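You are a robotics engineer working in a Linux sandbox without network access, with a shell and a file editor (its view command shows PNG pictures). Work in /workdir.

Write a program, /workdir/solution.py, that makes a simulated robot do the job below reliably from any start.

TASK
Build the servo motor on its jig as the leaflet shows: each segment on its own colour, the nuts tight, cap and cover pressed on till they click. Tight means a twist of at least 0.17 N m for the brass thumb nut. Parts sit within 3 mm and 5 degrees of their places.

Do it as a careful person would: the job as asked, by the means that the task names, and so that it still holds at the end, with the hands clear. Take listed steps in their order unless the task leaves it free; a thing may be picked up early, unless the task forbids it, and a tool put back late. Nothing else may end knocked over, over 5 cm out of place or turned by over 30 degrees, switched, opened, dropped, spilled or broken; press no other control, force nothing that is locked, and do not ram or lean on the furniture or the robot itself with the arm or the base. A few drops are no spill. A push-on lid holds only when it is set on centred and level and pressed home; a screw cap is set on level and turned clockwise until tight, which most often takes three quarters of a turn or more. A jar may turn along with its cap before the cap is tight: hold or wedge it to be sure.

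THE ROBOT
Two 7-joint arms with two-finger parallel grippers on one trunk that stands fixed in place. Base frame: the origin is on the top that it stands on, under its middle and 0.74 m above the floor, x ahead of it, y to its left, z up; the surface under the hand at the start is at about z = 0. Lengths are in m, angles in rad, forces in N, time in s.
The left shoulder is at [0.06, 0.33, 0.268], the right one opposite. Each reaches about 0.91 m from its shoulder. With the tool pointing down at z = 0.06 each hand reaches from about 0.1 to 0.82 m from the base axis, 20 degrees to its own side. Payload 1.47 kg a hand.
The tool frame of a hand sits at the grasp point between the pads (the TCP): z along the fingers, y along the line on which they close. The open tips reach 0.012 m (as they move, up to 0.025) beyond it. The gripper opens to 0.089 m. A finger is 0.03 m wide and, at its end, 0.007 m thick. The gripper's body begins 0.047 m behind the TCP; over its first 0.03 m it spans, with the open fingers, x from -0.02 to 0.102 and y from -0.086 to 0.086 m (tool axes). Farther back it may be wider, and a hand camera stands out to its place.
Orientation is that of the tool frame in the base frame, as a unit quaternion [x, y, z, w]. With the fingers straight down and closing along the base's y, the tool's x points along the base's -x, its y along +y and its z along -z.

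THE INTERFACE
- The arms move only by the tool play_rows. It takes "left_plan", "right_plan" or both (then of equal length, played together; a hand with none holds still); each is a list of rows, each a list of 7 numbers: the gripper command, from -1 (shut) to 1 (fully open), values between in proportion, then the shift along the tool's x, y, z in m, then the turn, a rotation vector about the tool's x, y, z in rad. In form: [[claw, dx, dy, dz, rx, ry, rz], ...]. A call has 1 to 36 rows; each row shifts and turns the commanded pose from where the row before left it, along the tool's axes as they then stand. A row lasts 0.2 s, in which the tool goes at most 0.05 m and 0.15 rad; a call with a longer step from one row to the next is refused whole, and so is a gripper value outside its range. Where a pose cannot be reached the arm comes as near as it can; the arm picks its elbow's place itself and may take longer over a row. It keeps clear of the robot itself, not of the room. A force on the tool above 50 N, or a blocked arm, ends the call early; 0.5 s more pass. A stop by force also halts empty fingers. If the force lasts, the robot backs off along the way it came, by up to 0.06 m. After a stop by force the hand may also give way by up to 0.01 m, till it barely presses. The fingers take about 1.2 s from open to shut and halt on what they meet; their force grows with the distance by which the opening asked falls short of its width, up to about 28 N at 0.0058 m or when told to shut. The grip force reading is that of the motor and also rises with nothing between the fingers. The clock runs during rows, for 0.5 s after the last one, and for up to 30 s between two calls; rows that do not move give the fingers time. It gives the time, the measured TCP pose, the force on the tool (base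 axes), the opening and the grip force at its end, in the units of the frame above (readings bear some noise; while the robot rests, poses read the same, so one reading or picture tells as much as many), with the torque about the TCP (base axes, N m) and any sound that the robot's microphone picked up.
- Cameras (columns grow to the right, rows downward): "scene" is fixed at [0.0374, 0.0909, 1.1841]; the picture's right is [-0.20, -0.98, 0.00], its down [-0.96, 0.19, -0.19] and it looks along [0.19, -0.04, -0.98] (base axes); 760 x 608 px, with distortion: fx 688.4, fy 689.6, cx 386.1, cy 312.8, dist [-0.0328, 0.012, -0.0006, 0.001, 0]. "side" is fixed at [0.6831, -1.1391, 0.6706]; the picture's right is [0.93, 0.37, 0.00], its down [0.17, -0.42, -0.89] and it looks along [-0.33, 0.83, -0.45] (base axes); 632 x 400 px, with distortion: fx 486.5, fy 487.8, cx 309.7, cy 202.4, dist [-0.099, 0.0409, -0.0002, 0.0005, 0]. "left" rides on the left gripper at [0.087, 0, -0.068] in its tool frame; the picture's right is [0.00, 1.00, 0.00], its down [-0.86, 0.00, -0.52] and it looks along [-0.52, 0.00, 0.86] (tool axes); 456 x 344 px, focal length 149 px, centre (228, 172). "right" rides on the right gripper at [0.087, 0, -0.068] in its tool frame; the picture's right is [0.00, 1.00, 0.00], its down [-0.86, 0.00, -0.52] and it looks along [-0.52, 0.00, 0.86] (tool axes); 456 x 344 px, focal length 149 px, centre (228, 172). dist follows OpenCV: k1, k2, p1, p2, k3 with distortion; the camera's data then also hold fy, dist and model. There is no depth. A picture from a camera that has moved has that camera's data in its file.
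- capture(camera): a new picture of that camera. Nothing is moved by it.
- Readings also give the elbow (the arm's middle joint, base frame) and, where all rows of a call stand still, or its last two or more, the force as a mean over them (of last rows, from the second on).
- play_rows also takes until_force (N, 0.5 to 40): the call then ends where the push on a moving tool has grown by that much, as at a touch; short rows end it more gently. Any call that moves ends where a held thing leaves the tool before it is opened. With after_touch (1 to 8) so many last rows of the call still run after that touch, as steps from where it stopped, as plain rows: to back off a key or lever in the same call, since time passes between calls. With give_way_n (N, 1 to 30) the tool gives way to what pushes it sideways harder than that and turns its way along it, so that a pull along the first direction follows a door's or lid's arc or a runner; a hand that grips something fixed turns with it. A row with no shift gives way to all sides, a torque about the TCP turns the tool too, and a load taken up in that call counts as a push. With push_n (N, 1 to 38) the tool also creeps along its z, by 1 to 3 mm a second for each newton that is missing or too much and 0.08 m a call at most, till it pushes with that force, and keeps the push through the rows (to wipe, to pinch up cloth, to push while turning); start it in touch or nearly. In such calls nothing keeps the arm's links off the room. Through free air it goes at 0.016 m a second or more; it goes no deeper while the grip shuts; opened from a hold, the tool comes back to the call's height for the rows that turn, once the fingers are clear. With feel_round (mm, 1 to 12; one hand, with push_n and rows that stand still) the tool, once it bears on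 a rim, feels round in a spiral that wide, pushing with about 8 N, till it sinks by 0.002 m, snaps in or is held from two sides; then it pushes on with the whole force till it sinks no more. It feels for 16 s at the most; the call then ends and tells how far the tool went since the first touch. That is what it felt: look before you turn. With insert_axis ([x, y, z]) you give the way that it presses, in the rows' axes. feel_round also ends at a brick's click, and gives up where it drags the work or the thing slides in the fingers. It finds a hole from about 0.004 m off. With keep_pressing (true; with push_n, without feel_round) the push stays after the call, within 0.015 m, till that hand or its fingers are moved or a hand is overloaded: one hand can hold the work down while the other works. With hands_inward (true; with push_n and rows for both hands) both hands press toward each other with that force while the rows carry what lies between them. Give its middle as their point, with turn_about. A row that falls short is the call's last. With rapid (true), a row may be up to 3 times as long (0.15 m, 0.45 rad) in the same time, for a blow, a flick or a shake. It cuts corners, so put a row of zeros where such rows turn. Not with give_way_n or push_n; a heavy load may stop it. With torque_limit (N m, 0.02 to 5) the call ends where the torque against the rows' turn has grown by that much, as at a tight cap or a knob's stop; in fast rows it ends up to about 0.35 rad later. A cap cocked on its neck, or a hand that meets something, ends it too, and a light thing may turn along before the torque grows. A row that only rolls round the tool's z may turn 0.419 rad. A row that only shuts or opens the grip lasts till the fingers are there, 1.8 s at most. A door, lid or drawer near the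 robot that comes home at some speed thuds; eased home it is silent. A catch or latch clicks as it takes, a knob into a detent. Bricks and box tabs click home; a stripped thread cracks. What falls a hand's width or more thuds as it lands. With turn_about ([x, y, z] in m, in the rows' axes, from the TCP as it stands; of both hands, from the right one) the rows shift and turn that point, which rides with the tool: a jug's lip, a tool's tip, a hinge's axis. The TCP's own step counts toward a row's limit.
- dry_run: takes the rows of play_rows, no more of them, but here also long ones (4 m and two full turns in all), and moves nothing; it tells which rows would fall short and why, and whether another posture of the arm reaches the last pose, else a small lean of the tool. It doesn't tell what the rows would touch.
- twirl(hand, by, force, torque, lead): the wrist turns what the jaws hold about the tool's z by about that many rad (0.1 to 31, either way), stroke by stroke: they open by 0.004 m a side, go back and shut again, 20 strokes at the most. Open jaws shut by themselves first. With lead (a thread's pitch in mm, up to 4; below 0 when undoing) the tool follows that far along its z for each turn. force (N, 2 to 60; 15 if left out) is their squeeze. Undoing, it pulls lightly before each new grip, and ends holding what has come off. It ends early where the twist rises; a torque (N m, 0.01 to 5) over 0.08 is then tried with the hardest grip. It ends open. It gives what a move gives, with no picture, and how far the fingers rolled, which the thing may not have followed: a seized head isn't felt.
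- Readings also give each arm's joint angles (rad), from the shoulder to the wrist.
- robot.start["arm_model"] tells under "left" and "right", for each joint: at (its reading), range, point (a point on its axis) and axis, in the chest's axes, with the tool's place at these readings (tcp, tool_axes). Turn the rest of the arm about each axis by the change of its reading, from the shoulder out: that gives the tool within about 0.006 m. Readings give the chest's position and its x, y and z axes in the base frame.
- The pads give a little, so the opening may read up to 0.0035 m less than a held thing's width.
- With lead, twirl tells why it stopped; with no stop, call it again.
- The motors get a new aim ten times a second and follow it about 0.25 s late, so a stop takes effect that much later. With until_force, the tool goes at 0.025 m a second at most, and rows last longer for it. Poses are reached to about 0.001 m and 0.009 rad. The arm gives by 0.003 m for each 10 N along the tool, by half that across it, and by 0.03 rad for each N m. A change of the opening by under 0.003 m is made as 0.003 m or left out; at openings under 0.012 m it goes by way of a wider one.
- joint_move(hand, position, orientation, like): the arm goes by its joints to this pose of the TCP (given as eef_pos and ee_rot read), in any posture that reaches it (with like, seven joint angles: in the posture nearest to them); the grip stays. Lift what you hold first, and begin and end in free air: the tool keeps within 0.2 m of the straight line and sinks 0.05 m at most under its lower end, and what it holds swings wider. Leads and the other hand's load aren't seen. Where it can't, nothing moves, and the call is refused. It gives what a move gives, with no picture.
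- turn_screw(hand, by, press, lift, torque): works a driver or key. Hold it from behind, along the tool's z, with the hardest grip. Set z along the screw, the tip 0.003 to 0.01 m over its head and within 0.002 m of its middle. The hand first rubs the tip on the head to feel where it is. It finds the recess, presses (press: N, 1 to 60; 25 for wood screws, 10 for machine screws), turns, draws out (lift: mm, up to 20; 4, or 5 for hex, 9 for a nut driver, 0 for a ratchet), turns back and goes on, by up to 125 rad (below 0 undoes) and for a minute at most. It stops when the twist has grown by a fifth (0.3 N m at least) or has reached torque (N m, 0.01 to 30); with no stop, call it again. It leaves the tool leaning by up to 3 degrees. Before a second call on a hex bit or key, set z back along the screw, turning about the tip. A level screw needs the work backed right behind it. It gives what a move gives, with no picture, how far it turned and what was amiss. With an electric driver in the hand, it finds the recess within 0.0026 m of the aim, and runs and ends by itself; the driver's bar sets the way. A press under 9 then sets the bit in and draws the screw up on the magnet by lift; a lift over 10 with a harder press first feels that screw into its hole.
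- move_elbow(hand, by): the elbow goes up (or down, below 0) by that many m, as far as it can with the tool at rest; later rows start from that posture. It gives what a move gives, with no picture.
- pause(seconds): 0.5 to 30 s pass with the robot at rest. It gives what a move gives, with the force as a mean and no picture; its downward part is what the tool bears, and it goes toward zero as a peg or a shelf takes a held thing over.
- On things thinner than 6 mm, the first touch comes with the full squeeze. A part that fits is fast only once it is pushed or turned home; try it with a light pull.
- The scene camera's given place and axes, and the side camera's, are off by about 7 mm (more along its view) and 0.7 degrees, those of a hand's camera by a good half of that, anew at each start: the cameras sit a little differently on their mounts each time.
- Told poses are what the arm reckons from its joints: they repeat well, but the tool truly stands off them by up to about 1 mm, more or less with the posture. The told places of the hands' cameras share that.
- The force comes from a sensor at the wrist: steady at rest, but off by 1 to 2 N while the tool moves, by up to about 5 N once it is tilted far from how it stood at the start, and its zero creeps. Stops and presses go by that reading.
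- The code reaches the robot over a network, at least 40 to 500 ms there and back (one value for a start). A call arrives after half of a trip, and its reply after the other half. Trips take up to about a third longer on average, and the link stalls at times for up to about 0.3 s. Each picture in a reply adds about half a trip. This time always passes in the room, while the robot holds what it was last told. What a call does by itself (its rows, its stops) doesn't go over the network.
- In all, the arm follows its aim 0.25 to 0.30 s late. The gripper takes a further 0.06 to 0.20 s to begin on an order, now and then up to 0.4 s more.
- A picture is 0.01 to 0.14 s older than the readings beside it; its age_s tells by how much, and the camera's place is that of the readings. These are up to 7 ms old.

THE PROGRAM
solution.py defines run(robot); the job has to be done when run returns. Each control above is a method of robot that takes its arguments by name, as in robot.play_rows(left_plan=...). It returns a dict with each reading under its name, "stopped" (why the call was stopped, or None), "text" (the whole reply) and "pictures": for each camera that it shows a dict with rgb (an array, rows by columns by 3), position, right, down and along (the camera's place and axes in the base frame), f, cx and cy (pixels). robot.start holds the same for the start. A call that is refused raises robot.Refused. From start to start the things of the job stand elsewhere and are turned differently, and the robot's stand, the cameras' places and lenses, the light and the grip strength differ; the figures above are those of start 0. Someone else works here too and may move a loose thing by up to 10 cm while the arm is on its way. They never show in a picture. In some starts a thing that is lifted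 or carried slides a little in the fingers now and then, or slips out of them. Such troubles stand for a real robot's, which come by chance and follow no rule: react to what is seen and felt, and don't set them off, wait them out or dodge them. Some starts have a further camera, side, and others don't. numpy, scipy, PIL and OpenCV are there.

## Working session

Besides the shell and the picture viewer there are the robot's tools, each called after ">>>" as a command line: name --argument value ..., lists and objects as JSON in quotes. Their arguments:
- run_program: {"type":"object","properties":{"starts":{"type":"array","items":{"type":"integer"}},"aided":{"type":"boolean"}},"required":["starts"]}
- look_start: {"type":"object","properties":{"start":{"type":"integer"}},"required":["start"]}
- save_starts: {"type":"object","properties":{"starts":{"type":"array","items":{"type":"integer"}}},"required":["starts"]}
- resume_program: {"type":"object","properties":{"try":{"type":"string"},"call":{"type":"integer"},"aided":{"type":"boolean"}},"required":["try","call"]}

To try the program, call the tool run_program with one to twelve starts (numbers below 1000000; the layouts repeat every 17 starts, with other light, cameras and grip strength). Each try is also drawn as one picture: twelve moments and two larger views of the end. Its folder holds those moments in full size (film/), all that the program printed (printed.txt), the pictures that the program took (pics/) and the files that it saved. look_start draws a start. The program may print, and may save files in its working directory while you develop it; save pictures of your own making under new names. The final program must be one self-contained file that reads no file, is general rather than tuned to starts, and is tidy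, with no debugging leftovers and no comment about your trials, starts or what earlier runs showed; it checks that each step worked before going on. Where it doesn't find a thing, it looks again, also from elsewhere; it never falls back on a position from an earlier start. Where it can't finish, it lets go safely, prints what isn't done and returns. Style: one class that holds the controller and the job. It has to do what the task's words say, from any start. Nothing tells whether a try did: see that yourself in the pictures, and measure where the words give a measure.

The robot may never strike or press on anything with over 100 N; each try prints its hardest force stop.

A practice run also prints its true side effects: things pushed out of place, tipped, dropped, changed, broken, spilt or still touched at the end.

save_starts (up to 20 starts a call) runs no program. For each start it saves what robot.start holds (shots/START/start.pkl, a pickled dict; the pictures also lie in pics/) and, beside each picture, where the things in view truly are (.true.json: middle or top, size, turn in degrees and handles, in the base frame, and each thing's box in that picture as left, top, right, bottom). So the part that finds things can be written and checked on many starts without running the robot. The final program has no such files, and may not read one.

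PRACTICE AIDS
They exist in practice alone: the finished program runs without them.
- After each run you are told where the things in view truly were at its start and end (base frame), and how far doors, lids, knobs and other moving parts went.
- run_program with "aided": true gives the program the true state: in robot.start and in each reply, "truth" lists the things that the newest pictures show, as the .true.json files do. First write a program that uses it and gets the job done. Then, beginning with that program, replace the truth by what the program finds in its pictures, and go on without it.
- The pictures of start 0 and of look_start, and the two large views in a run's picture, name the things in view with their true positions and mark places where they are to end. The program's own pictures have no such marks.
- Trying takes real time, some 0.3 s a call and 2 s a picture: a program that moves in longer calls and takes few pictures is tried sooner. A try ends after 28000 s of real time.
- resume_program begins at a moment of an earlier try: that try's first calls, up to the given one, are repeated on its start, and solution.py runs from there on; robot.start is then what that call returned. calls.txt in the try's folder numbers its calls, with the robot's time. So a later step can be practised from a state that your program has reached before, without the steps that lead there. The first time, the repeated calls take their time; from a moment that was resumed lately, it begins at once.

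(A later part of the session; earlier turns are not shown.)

View /workdir/v/a.png

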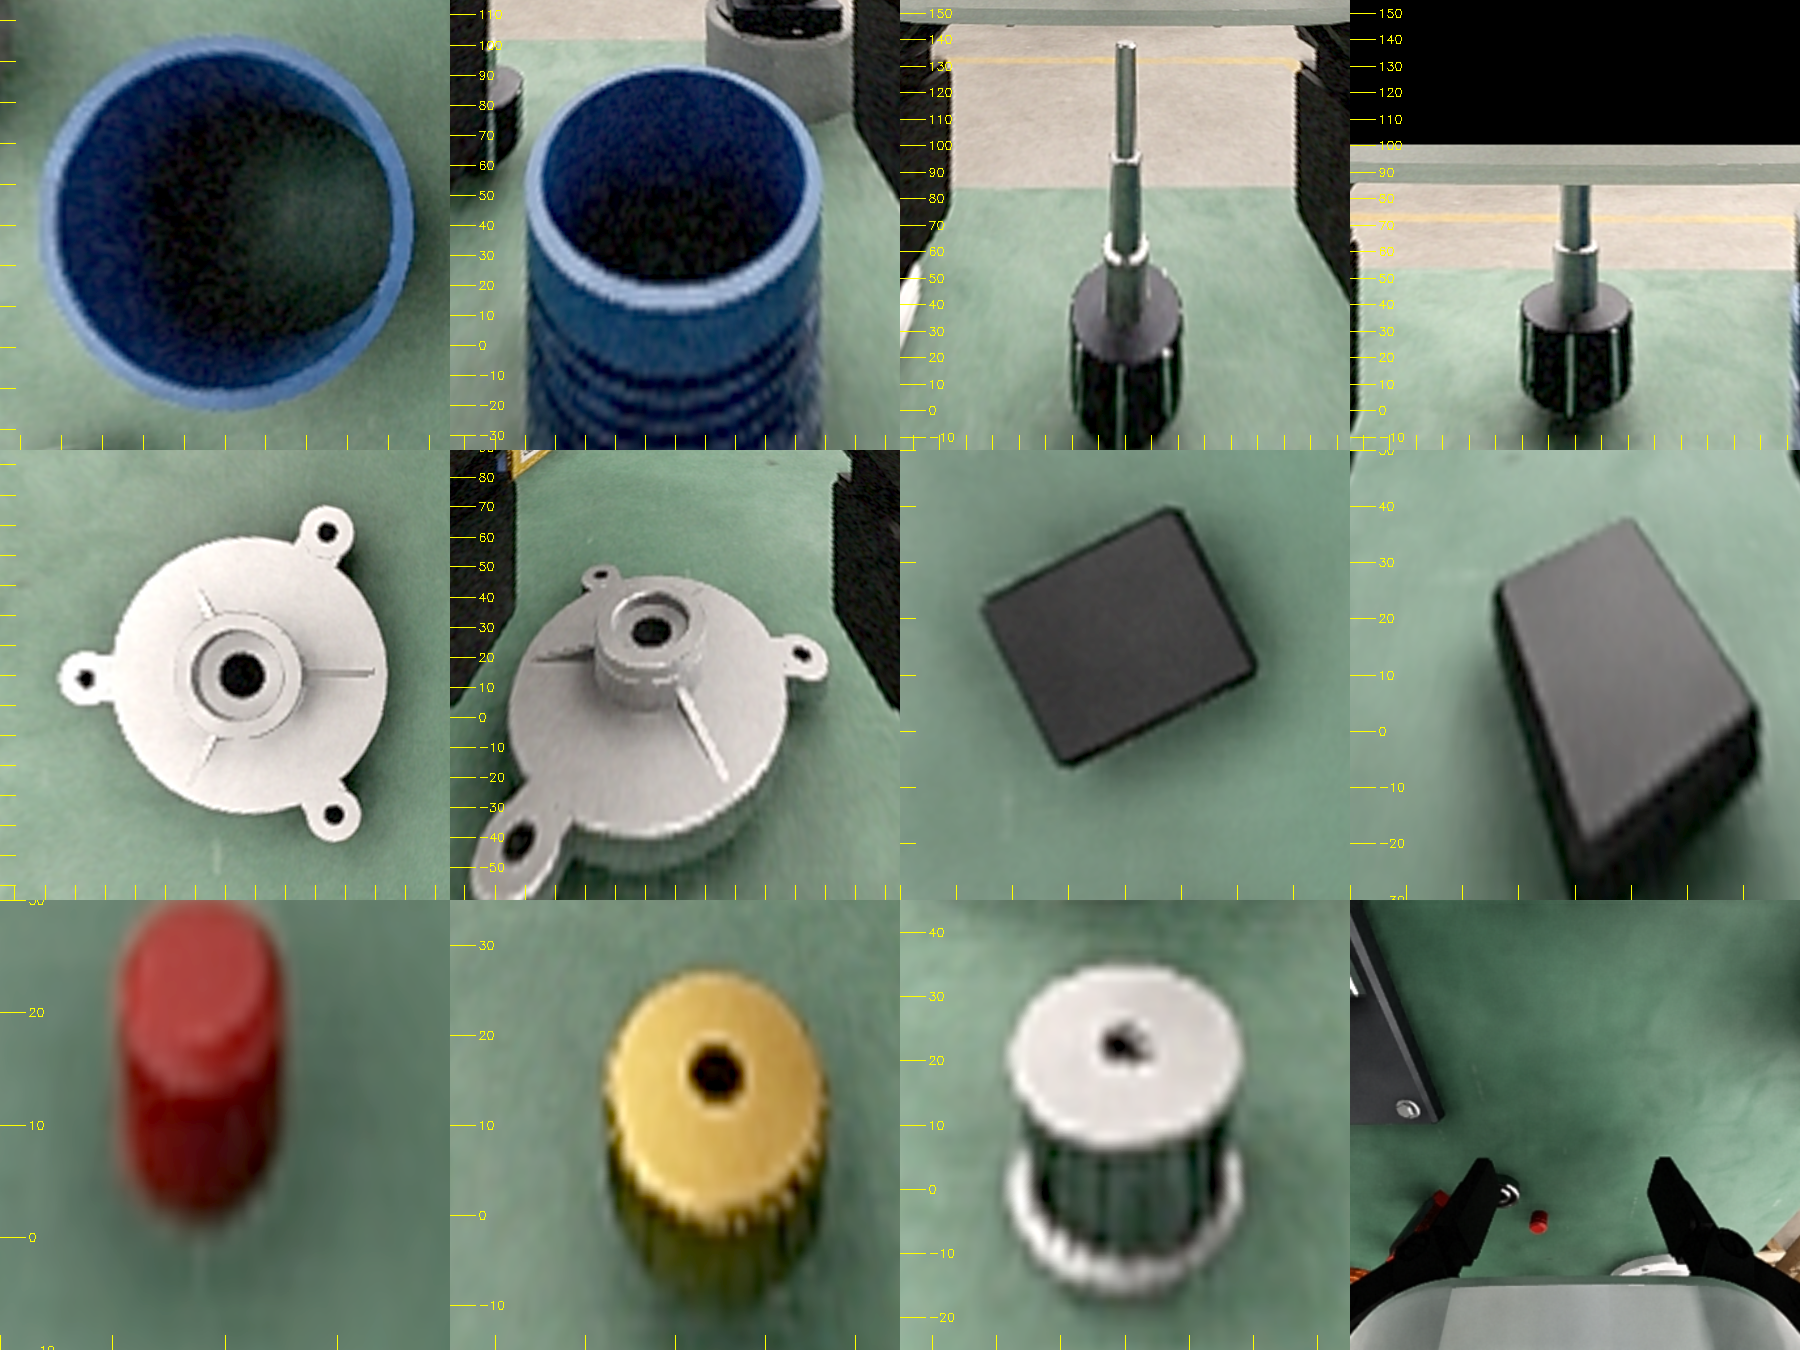

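```bash
cd /workdir && ls -la . tools runs && cat tools/base.py && cat solution.py
```

```text
.:
total 40
drwxr-xr-x  8 agent agent 4096 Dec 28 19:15 .
drwxr-xr-x 22 root  root  4096 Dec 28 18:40 ..
drwxr-xr-x  2 agent agent 4096 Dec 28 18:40 pics
drwxr-xr-x 26 agent agent 4096 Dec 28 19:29 runs
drwxr-xr-x 19 agent agent 4096 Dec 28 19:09 shots
-rw-r--r--  1 agent agent 1293 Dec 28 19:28 solution.py
drwxr-xr-x  3 agent agent 4096 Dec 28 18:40 start0
drwxr-xr-x  3 agent agent 4096 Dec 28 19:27 tools
drwxr-xr-x  2 agent agent 4096 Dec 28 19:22 v

runs:
total 104
drwxr-xr-x 26 agent agent 4096 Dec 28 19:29 .
drwxr-xr-x  8 agent agent 4096 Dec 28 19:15 ..
drwxr-xr-x  4 agent agent 4096 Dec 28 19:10 002_start0
drwxr-xr-x  4 agent agent 4096 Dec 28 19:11 003_start0
drwxr-xr-x  4 agent agent 4096 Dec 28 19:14 004_start0
drwxr-xr-x  4 agent agent 4096 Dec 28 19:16 005_start0
drwxr-xr-x  4 agent agent 4096 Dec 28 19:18 006_start0
drwxr-xr-x  4 agent agent 4096 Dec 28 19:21 007_start0
drwxr-xr-x  4 agent agent 4096 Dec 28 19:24 008_start0
drwxr-xr-x  4 agent agent 4096 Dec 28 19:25 008_start108
drwxr-xr-x  4 agent agent 4096 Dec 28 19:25 008_start126
drwxr-xr-x  4 agent agent 4096 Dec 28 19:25 008_start18
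drwxr-xr-x  4 agent agent 4096 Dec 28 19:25 008_start36
drwxr-xr-x  4 agent agent 4096 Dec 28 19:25 008_start54
drwxr-xr-x  4 agent agent 4096 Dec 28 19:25 008_start72
drwxr-xr-x  4 agent agent 4096 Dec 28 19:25 008_start90
drwxr-xr-x  4 agent agent 4096 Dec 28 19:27 009_start144
drwxr-xr-x  4 agent agent 4096 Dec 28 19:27 009_start162
drwxr-xr-x  4 agent agent 4096 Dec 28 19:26 009_start180
drwxr-xr-x  4 agent agent 4096 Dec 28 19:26 009_start198
drwxr-xr-x  4 agent agent 4096 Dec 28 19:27 009_start216
drwxr-xr-x  4 agent agent 4096 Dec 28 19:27 009_start234
drwxr-xr-x  4 agent agent 4096 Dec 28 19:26 009_start252
drwxr-xr-x  4 agent agent 4096 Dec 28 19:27 009_start270
drwxr-xr-x  4 agent agent 4096 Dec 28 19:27 009_start288
drwxr-xr-x  4 agent agent 4096 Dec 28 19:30 010_start0

tools:
total 40
drwxr-xr-x 3 agent agent 4096 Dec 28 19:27 .
drwxr-xr-x 8 agent agent 4096 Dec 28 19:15 ..
drwxr-xr-x 2 agent agent 4096 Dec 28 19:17 __pycache__
-rw-r--r-- 1 agent agent 2128 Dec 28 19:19 ba0.py
-rw-r--r-- 1 agent agent 2853 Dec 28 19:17 base.py
-rw-r--r-- 1 agent agent  205 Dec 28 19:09 crop.py
-rw-r--r-- 1 agent agent 1017 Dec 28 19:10 geo.py
-rw-r--r-- 1 agent agent 2956 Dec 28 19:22 jigfit.py
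-rw-r--r-- 1 agent agent 1297 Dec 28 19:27 stats.py
-rw-r--r-- 1 agent agent 1225 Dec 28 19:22 vis.py
import numpy as np, time, os, pickle
from scipy.spatial.transform import Rotation as Rot
np.set_printoptions(precision=4,suppress=True,linewidth=200)
DOWN=np.diag([-1.,1,-1])
def down(yaw=0,tilt=0):
    return Rot.from_euler('z',yaw).as_matrix()@DOWN@Rot.from_euler('y',tilt).as_matrix()
class B:
    def __init__(s,robot):
        s.r=robot; s.s=robot.start; s.claw={'left':1.,'right':1.}
    def pose(s,h): return np.array(s.s[h+'_eef_pos']),Rot.from_quat(s.s[h+'_ee_rot']).as_matrix()
    def rows(s,h,p,R,step=0.045,ang=0.14):
        p0,R0=s.pose(h)
        if R is None: R=R0
        rv=Rot.from_matrix(R0.T@R).as_rotvec()
        n=int(max(1,np.ceil(np.linalg.norm(p-p0)/step),np.ceil(np.linalg.norm(rv)/ang)))
        out=[];Rc=R0
        for i in range(n):
            out.append([s.claw[h],*(Rc.T@(p-p0)/n),*(rv/n)]); Rc=Rc@Rot.from_rotvec(rv/n).as_matrix()
        return [[float(x) for x in r] for r in out]
    def move(s,h,p,R=None,step=0.045,**k):
        p=np.array(p,float)
        rows=s.rows(h,p,R,step)
        for i in range(0,len(rows),36):
            s.s=s.r.play_rows(**{h+'_plan':rows[i:i+36]},**k)
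            if s.s['stopped']: print('STOPPED',s.s['stopped']); break
        e=s.pose(h)[0]-p
        if np.linalg.norm(e)>0.002 and not k: print('short',h,p,e)
        return s.s
    def cap(s,c,name=None):
        r=s.r.capture(camera=c)
        return r['pictures'][c]
SH={'left':np.array([0.06,0.33,0.268]),'right':np.array([0.06,-0.33,0.268])}
def natural(h,p,yaw):
    d=np.array(p)-SH[h]; th=np.arctan2(d[1],d[0]); r=np.hypot(d[0],d[1])-0.076; z=d[2]+0.2468
    a=np.hypot(.0525,.293); b=np.hypot(.0775,.3425); D=np.hypot(r,z)
    al=np.arccos(np.clip((a*a+D*D-b*b)/(2*a*D),-1,1)); be=np.arccos(np.clip((a*a+b*b-D*D)/(2*a*b),-1,1))
    q2=np.arctan2(r,z)-al-np.arctan2(.0525,.293)
    q4=np.pi-be+np.arctan2(.0525,.293)+np.arctan2(.0775,.3425)
    q6=np.pi-q2-q4; q7=np.pi-(yaw-th)%(2*np.pi)
    s=-1 if h=='left' else 1
    return [s*th,q2,0,q4,0,q6,s*q7]
def quat(R): return [float(x) for x in Rot.from_matrix(R).as_quat()]
def path_rows(claw,p0,R0,poses):
    out=[]
    for p,R in poses:
        out.append([float(x) for x in [claw,*(R0.T@(p-p0)),*Rot.from_matrix(R0.T@R).as_rotvec()]]); p0,R0=p,R
    return out
import cv2,json
def pol(h,r,th,z): return np.array([SH[h][0]+r*np.cos(th),SH[h][1]+r*np.sin(th),z])
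def jm(b,h,p,yaw,tilt=0):
    p=np.array(p,float); q=natural(h,p,yaw)
    try: b.s=b.r.joint_move(hand=h,position=p.tolist(),orientation=quat(down(yaw,tilt)),like=[float(x) for x in q])
    except b.r.Refused as e: print('refused',e)
def snap(b,h,name):
    c=b.cap(h)
    cv2.imwrite(name+'.png',c['rgb'][:,:,::-1])
    json.dump({k:(x.tolist() if hasattr(x,'tolist') else x) for k,x in c.items() if k!='rgb'}|{'tcp':b.s.get(h+'_eef_pos'),'q':b.s.get(h+'_ee_rot')},open(name+'.json','w'))
    return c
import sys,os,time
sys.path.insert(0,'/workdir/tools')
from base import *
def run(robot):
    b=B(robot)
    S={'left':1,'right':-1}
    def park(h): jm(b,h,pol(h,0.35,1.3*S[h],0.36),1.3*S[h]+np.pi)
    def view(h,name,t,yaw,z,off,tilt=0):
        p=np.array([*t,z])-down(yaw)@np.array([off,0,0])
        jm(b,h,[p[0],p[1],0.24],yaw,tilt); b.move(h,p,down(yaw,tilt)); b.s=robot.pause(seconds=0.5); snap(b,h,name); b.move(h,[p[0],p[1],0.24])
    park('right')
    view('left','cover_t',(0.446,0.425),np.pi,0.07,0.06)
    view('left','cover_o',(0.446,0.425),np.pi,0.045,0.0)
    view('left','ring_t',(0.452,0.333),np.pi,0.09,0.05)
    view('left','cap_o',(0.203,0.186),1.57,0.05,0.0)
    view('left','bear_o',(0.169,0.106),1.57,0.045,0.0)
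    view('left','seg_o',(0.329,0.353),np.radians(98+90),0.075,0.0)
    park('left')
    view('right','hous_t',(0.151,-0.071),np.pi,0.14,0.04)
    view('right','hous_o',(0.151,-0.071),np.pi,0.11,-0.05)
    view('right','rotor_o',(0.079,-0.17),np.pi,0.12,-0.06)
    view('right','rotor_o2',(0.079,-0.17),np.pi,0.07,-0.10)
    view('right','shield_t',(0.426,-0.364),np.pi,0.10,0.04)
    view('right','shield_o',(0.426,-0.364),-1.57,0.06,-0.04)
    view('right','nut_o',(0.307,-0.349),1.57,0.045,0.0)
    view('right','pulley_o',(0.143,-0.433),2.2,0.10,-0.10)
```

```bash
cd /workdir && cat tools/geo.py tools/vis.py tools/jigfit.py tools/stats.py tools/crop.py
```

```text
import numpy as np, cv2, json, pickle
def K(p): return np.array([[p['f'],0,p['cx']],[0,p.get('fy',p['f']),p['cy']],[0,0,1.]])
def Rm(p): return np.array([p['right'],p['down'],p['along']],float)
def ray(p,uv):
    uv=np.array(uv,float).reshape(-1,1,2)
    n=cv2.undistortPoints(uv,K(p),np.array(p.get('dist',np.zeros(5)),float)).reshape(-1,2)
    return np.c_[n,np.ones(len(n))]@Rm(p)
def back(p,uv,z):
    d=ray(p,uv); o=np.array(p['position'])
    return o+d*((z-o[2])/d[:,2])[:,None]
def proj(p,X):
    X=(np.array(X,float).reshape(-1,3)-np.array(p['position']))@Rm(p).T
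    return cv2.projectPoints(X,np.zeros(3),np.zeros(3),K(p),np.array(p.get('dist',np.zeros(5)),float))[0].reshape(-1,2)
def load(f):
    p=json.load(open(f[:-4]+'.json')); p['rgb']=cv2.imread(f)[:,:,::-1].copy(); return p
def tri(ps,uvs):
    A=np.zeros((3,3));b=np.zeros(3)
    for p,uv in zip(ps,uvs):
        d=ray(p,uv)[0]; d/=np.linalg.norm(d); M=np.eye(3)-np.outer(d,d); A+=M; b+=M@np.array(p['position'])
    return np.linalg.solve(A,b)
import numpy as np, cv2
from scipy.spatial.transform import Rotation as Rot
from scipy.optimize import least_squares
def circle(r,z,n=48,c=(0,0)):
    a=np.arange(n)*2*np.pi/n
    return np.c_[c[0]+r*np.cos(a),c[1]+r*np.sin(a),np.full(n,z),np.cos(a),np.sin(a),np.zeros(n)]
def poly(v,z,n=6):
    v=np.array(v,float);o=[]
    for a,b in zip(v,np.roll(v,-1,0)):
        t=(np.arange(n)+1)/(n+1);d=(b-a)/np.linalg.norm(b-a)
        o.append(np.c_[a+t[:,None]*(b-a),np.full(n,z),np.tile([d[1],-d[0],0],(n,1))])
    return np.vstack(o)
def rect(x0,x1,y0,y1,z,n=6): return poly([(x0,y0),(x1,y0),(x1,y1),(x0,y1)],z,n)
def rz(a): return Rot.from_euler('z',a).as_matrix()
def turn(E,a): return np.c_[E[:,:3]@rz(a).T,E[:,3:]@rz(a).T]
def pr(p,X,cal):
    c=((X-p['position'])@np.array([p['right'],p['down'],p['along']]).T-cal[:3])@Rot.from_rotvec(cal[3:6]).as_matrix().T
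    return p['f']*c[:,:2]/c[:,2:]+[p['cx'],p['cy']]
def ortho(p,cal,c,z,half,ppm,yaw=0):
    N=int(2*half*ppm); g=(np.arange(N)-N/2+.5)/ppm
    U,V=np.meshgrid(g,-g)
    X=np.stack([U,V,0*U],-1).reshape(-1,3)@rz(yaw).T+[c[0],c[1],z]
    uv=pr(p,X,cal).reshape(N,N,2).astype('f4')
    return cv2.remap(p['rgb'],uv[...,0],uv[...,1],cv2.INTER_CUBIC)[:,:,::-1].copy()
import sys,glob; sys.path.insert(0,'/workdir/tools')
from geo import *; from vis import *
np.set_printoptions(precision=2,suppress=True,linewidth=200)
G=dict(px0=-90,px1=72,py=87,t0=51,t1=62,tw=5.3,bx0=-87,bx1=-53.5,by=19.6,bz=35.5,wx0=-81,wx1=62,wy=77,wr=6.3,wz=13.2,br=46,brz=26,sr=21,sz=30,si=17,pr=40.5,pz=30.5)
names=list(G)
def model(g):
    g=dict(zip(names,g));E=[];ch=[]
    def add(e,c): E.append(e);ch.extend([c]*len(e))
    add(rect(g['px0'],g['px1'],-g['py'],g['py'],12,14),0)
    for k in range(6): add(turn(rect(g['t0'],g['t1'],-g['tw'],g['tw'],12.1,3),np.radians(30+60*k)),1)
    add(rect(g['bx0'],g['bx1'],-g['by'],g['by'],g['bz'],6),2)
    for x in (g['wx0'],g['wx1']):
        for y in (-g['wy'],g['wy']): add(circle(g['wr'],g['wz'],10,(x,y)),2)
    add(circle(g['br'],g['brz'],48),2)
    add(circle(g['sr'],g['sz'],36),3)
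    E=np.vstack(E);E[:,:3]/=1000
    return E,np.array(ch)
def feats(p):
    im=p['rgb'].astype('f4');ch=im.max(2)-im.min(2)
    return np.dstack([im[...,1]*2,-2*ch,-im.mean(2),2*ch])
def place(E,j): return np.c_[E[:,:3]@rz(j[2]).T+[j[0],j[1],0],E[:,3:]@rz(j[2]).T]
for h in ('left','right'):
    ps=[load(f'/workdir/runs/007_start0/{h}{k}.png') for k in range(10)]
    F=[feats(p) for p in ps]
    x=np.r_[np.zeros(6),0.3405,0.0005,0,list(G.values())];x0=x.copy()
    for it,L in enumerate([7,6,5,4,3,3,2,2,2]):
        E,ch=model(x[9:]);W=place(E,x[6:9]);obs=[]
        for p,f in zip(ps,F):
            uv=pr(p,W[:,:3],x);t=pr(p,W[:,:3]+np.cross([0,0,1e-4],W[:,3:]),x)-uv;n=np.c_[t[:,1],-t[:,0]];n/=np.linalg.norm(n,axis=1)[:,None]
            n*=np.sign(((pr(p,W[:,:3]+1e-4*W[:,3:],x)-uv)*n).sum(1))[:,None]
            s=np.arange(-L-.5,L+.6,.25);q=(uv[:,None]+s[:,None]*n[:,None]).astype('f4')
            pf=cv2.remap(f,q[...,0],q[...,1],cv2.INTER_CUBIC)[np.arange(len(uv)),:,ch]
            g=pf[:,4:]-pf[:,:-4];k=g.argmax(1);d=s[2:-2][k]
            ok=(g.max(1)>15)&(k>0)&(k<g.shape[1]-1)&(uv[:,1]>8)&(uv[:,1]<200)&(uv[:,0]>8)&(uv[:,0]<448)
            vis=((p['position']-W[:,:3])*W[:,3:]).sum(1)<0.02
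            ok&=vis|(ch==1)|(ch==3)
            obs.append((ok,(uv+d[:,None]*n)[ok],n[ok]))
        def res(x):
            W=place(model(x[9:])[0],x[6:9])
            return np.concatenate([((pr(p,W[o[0],:3],x)-o[1])*o[2]).sum(1) for p,o in zip(ps,obs)]+[(x[9:]-x0[9:])*(.2 if it>1 else 10)])
        s=least_squares(res,x,loss='cauchy',f_scale=max(.3,L/5),x_scale=np.r_[np.full(9,1e-3),np.ones(len(G))],max_nfev=12);x=s.x
    print(h,x[:9]*1000,np.median(abs(s.fun)),len(s.fun));print({k:round(float(v),1) for k,v in zip(names,x[9:])})
    np.save(f'/workdir/v/cal_{h}.npy',x)
    if h=='left':
        ims=[]
        for k,z,half in ((2,0.0305,0.055),(5,0.0305,0.055)):
            im=ortho(ps[k],x,x[6:8],z,half,7000,x[8]);N=len(im)
            for r in (10,20,30,40,50): cv2.circle(im,(N//2,N//2),r*7,(255,0,0),1)
            ims.append(im)
        cv2.imwrite('/workdir/v/a.png',np.hstack(ims))
import sys,glob,re; sys.path.insert(0,'/workdir/tools')
from geo import *; from vis import *
def norm(rgb):
    im=rgb.astype('f4'); s=im[:200:2,::2].reshape(-1,3)
    m=(s[:,1]>1.2*s[:,0])&(s[:,1]>1.08*s[:,2])&(s[:,1]>45)
    t=np.median(s[m],0); return im*(np.array([75,120,92])/t).astype('f4'),t
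if __name__=='__main__':
  rows={};T=[]
  for d in sorted(glob.glob('/workdir/runs/00[89]_*')):
    lay=int(re.findall(r'start(\d+)',d)[0])%17
    th=json.load(open(f'/workdir/shots/{lay}/pics/000_scene.true.json'))['things']
    ps=[load(f'{d}/{h}{k}.png') for h in('left','right') for k in range(8)]
    for p in ps: p['rgb'],t=norm(p['rgb']);T.append(t)
    for i,t in enumerate(th):
        if i in (1,5,6,7):continue
        c=np.array(t['centre']);c[2]=t['foot_top_z'][1] if i!=10 else 0.055
        def cost(p):
            uv=pr(p,c[None],np.zeros(6))[0]
            return np.hypot(*(c-p['position'])[:2])+(0 if 10<uv[0]<446 and 10<uv[1]<195 else 9)
        p=min(ps,key=cost)
        half=0.036 if i not in(8,9,11) else 0.07
        rows.setdefault(i,[]).append(cv2.resize(np.clip(ortho(p,np.zeros(6),c,c[2],half,1500)*0.85,0,255).astype('u1'),(100,100)))
  cv2.imwrite('/workdir/v/a.png',np.vstack([np.hstack(r) for r in rows.values()]))
  print(np.percentile(T,[0,5,50,95,100],axis=0))
import sys,cv2
f,x0,y0,x1,y1,s,o=sys.argv[1],*map(int,sys.argv[2:6]),float(sys.argv[6]),sys.argv[7]
im=cv2.imread(f)[y0:y1,x0:x1]
cv2.imwrite(o,cv2.resize(im,None,fx=s,fy=s,interpolation=cv2.INTER_CUBIC))
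```

View /workdir/start0/pics/000_scene.png

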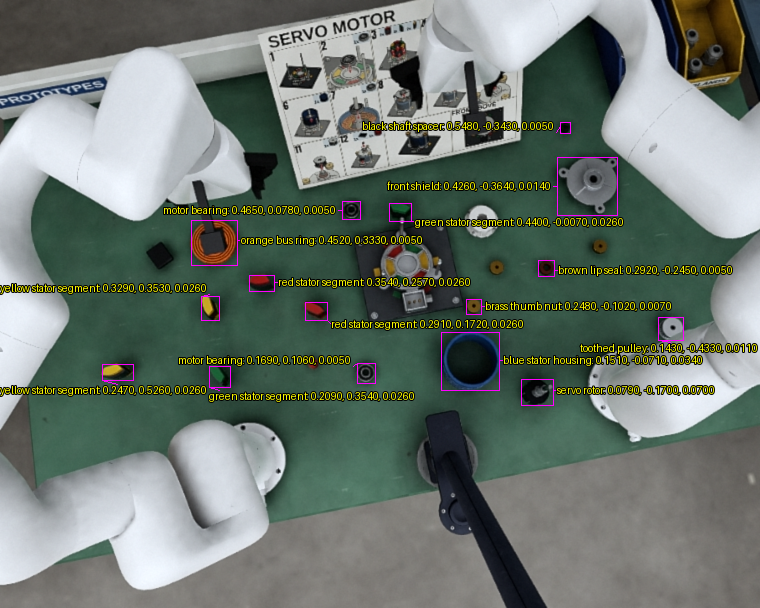

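View /workdir/start0/pics/000_side.png

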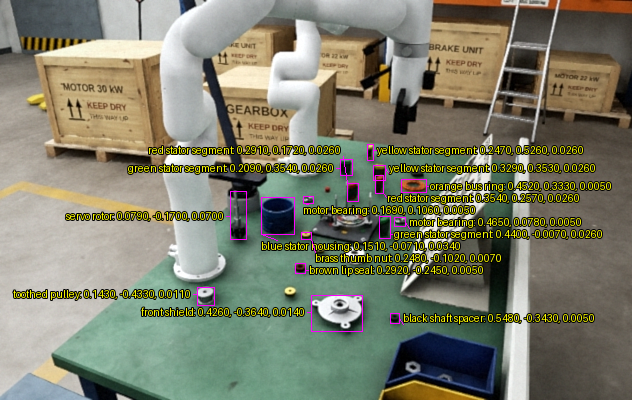

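```bash
cd /workdir && ls runs/002_start0 runs/003_start0 runs/004_start0 runs/005_start0 runs/006_start0 runs/010_start0 v runs/002_start0/pics; cat shots/0/pics/000_scene.true.json | head -c 1500
```

```text
runs/002_start0:
calls.txt
film
film.png
pics
printed.txt
solution.py

runs/002_start0/pics:
000_left.json
000_left.png
000_right.json
000_right.png
000_scene.json
000_scene.png
000_side.json
000_side.png
002_right.json
002_right.png

runs/003_start0:
calls.txt
film
film.png
pics
printed.txt
solution.py

runs/004_start0:
bear_s.json
bear_s.png
bear_t.json
bear_t.png
calls.txt
cap_s.json
cap_s.png
cap_t.json
cap_t.png
cover_s.json
cover_s.png
cover_t.json
cover_t.png
film
film.png
hous_s.json
hous_s.png
jig_s.json
jig_s.png
nut_s.json
nut_s.png
nut_t.json
nut_t.png
pics
printed.txt
pulley_s.json
pulley_s.png
pulley_t.json
pulley_t.png
ring_s.json
ring_s.png
ring_t.json
ring_t.png
rotor_s.json
rotor_s.png
seal_s.json
seal_s.png
seal_t.json
seal_t.png
seg2_s.json
seg2_s.png
seg2_t.json
seg2_t.png
seg_s.json
seg_s.png
seg_t.json
seg_t.png
shield_s.json
shield_s.png
shield_t.json
shield_t.png
solution.py
spacer_s.json
spacer_s.png
spacer_t.json
spacer_t.png

runs/005_start0:
calls.txt
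film
film.png
pics
printed.txt
solution.py

runs/006_start0:
calls.txt
film
film.png
g1.json
g1.png
g2.json
g2.png
g3.json
g3.png
g4.json
g4.png
g5.json
g5.png
jig_s.json
jig_s.png
jig_s2.json
jig_s2.png
pics
printed.txt
rotor_s.json
rotor_s.png
seg_s.json
seg_s.png
solution.py

runs/010_start0:
bear_o.json
bear_o.png
calls.txt
cap_o.json
cap_o.png
cover_o.json
cover_o.png
cover_t.json
cover_t.png
film
film.png
hous_o.json
hous_o.png
hous_t.json
hous_t.png
nut_o.json
nut_o.png
pics
printed.txt
pulley_o.json
pulley_o.png
ring_t.json
ring_t.png
rotor_o.json
rotor_o.png
rotor_o2.json
rotor_o2.png
seg_o.json
seg_o.png
shield_o.json
shield_o.png
shield_t.json
shield_t.png
solution.py

v:
a.png
b.png
cal_left.npy
cal_right.npy
leaf.png
m0.png
m1.png
m2.png
{"time_s": 0.0, "things": [{"name": "motor bearing", "centre": [0.169, 0.106, 0.005], "size": [0.032, 0.032, 0.01], "yaw": 122.0, "tilt": 0, "foot_top_z": [0.0, 0.01], "box": [357, 363, 375, 383]}, {"name": "motor bearing", "centre": [0.465, 0.078, 0.005], "size": [0.032, 0.032, 0.01], "yaw": -80.0, "tilt": 0, "foot_top_z": [0.0, 0.01], "box": [342, 201, 360, 219]}, {"name": "yellow stator segment", "centre": [0.329, 0.353, 0.026], "size": [0.018, 0.04, 0.051], "yaw": 98.0, "tilt": 0, "foot_top_z": [0.0, 0.051], "box": [201, 296, 219, 320]}, {"name": "green stator segment", "centre": [0.44, -0.007, 0.026], "size": [0.018, 0.04, 0.051], "yaw": -22.0, "tilt": 0, "foot_top_z": [0.0, 0.051], "box": [389, 203, 411, 221]}, {"name": "red stator segment", "centre": [0.354, 0.257, 0.026], "size": [0.018, 0.04, 0.051], "yaw": 170.0, "tilt": 0, "foot_top_z": [0.0, 0.051], "box": [249, 275, 274, 291]}, {"name": "yellow stator segment", "centre": [0.247, 0.526, 0.026], "size": [0.018, 0.04, 0.051], "yaw": -173.0, "tilt": 0, "foot_top_z":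 [0.0, 0.051], "box": [102, 364, 133, 380]}, {"name": "green stator segment", "centre": [0.209, 0.354, 0.026], "size": [0.018, 0.04, 0.051], "yaw": 116.0, "tilt": 0, "foot_top_z": [0.0, 0.051], "box": [209, 366, 230, 387]}, {"name": "red stator segment", "centre": [0.291, 0.172, 0.026], "size": [0.018, 0.04, 0.051], "yaw": -33.0, "tilt": 0, "foot_top_z": [0.0, 0.051], "box": [305, 302, 327, 320]}, {"name": "orange bus ring", "centre": [0.452, 0.333, 0.005]
```

View /workdir/v/leaf.png

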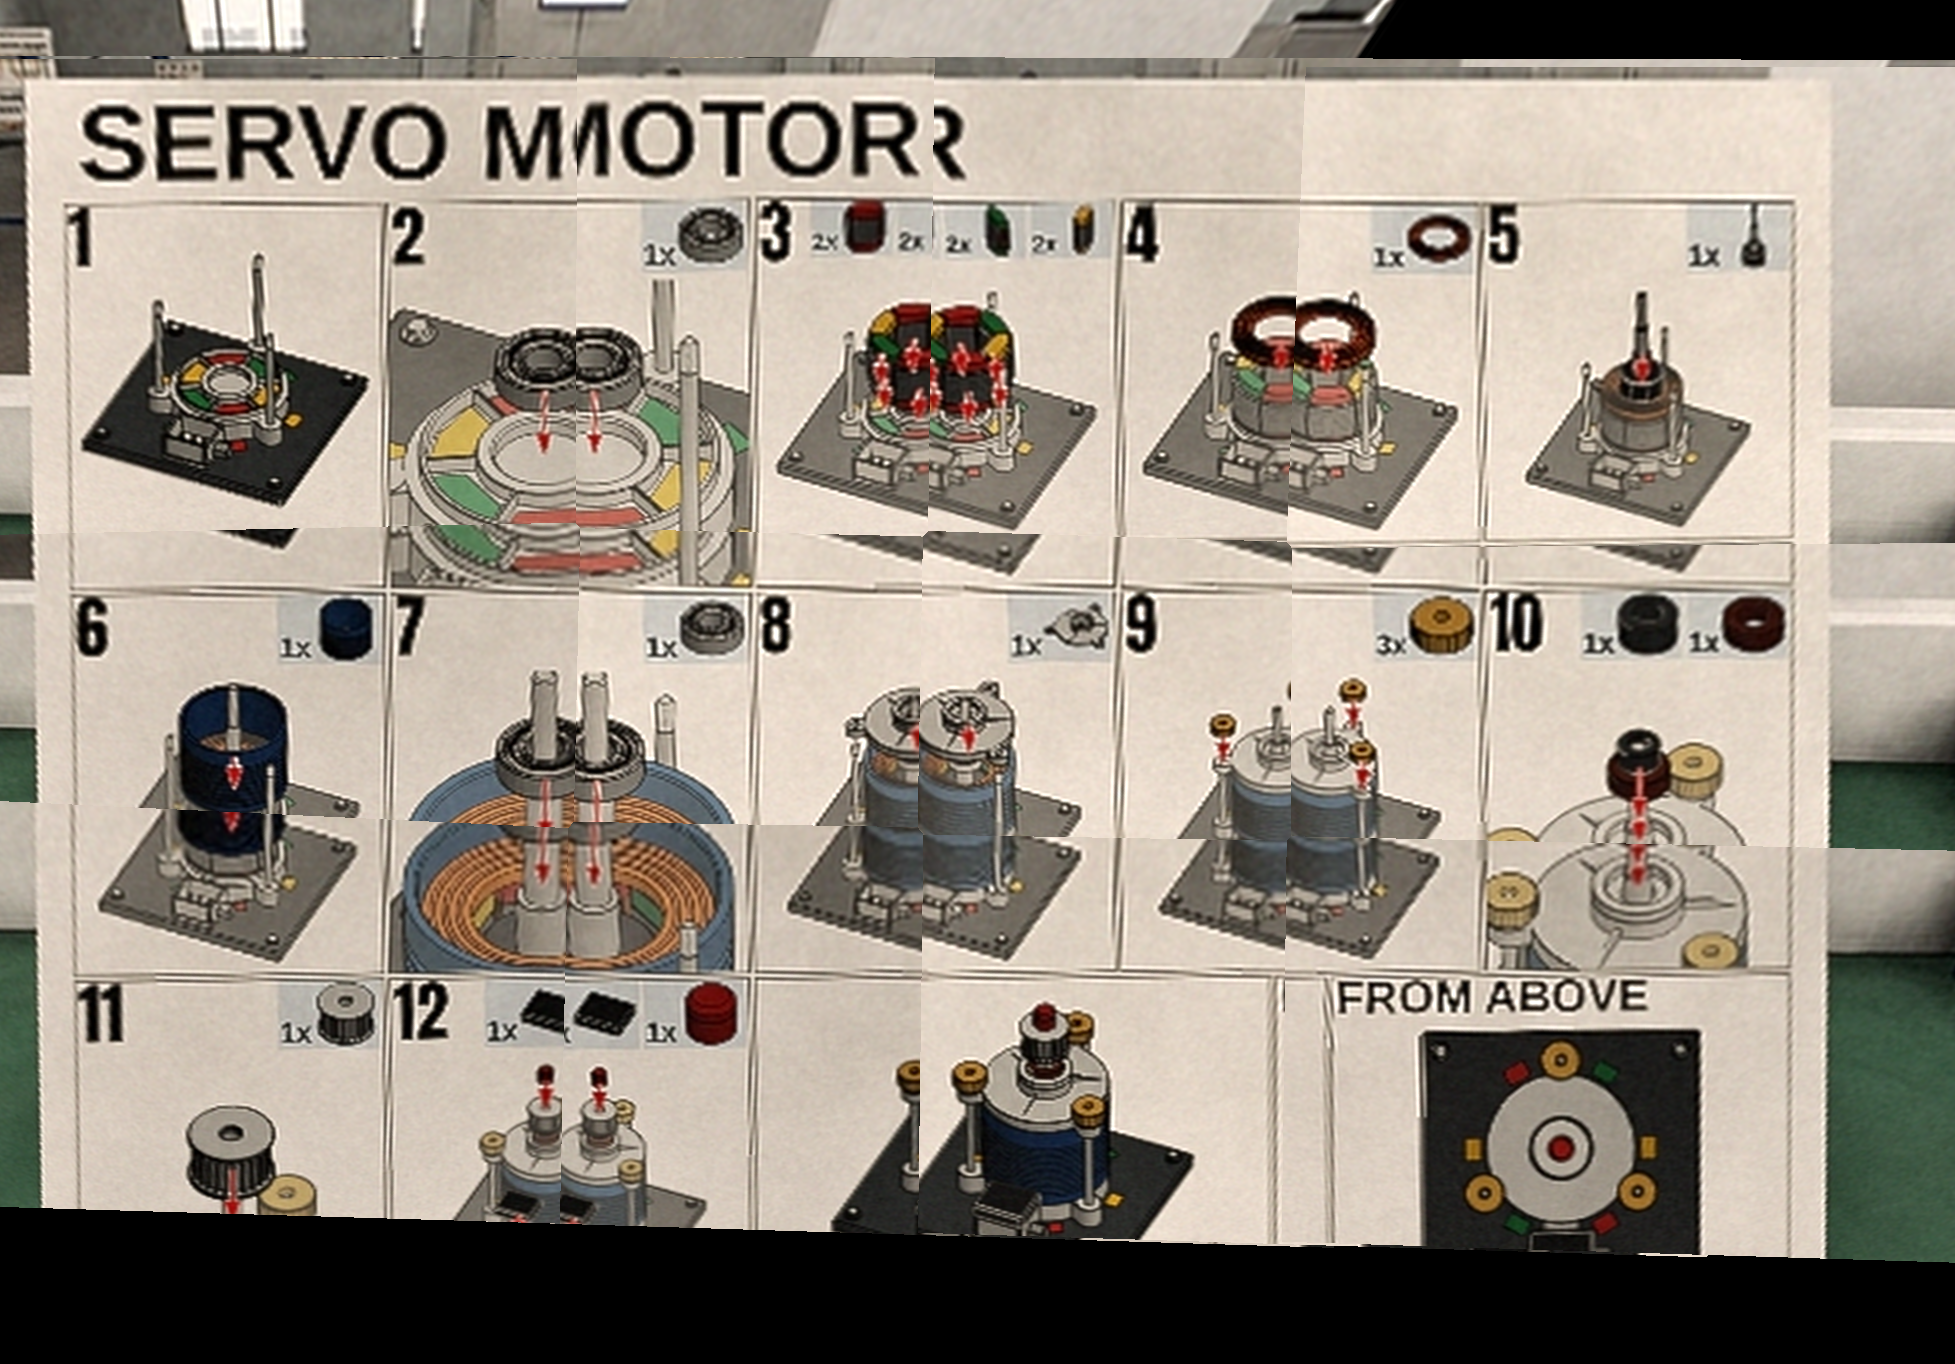

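```bash
cd /workdir && python tools/crop.py runs/006_start0/jig_s.png 100 0 360 200 4 v/a.png; python tools/crop.py runs/007_start0/left2.png 120 0 340 200 5 v/b.png
```

```text
(no output)
```

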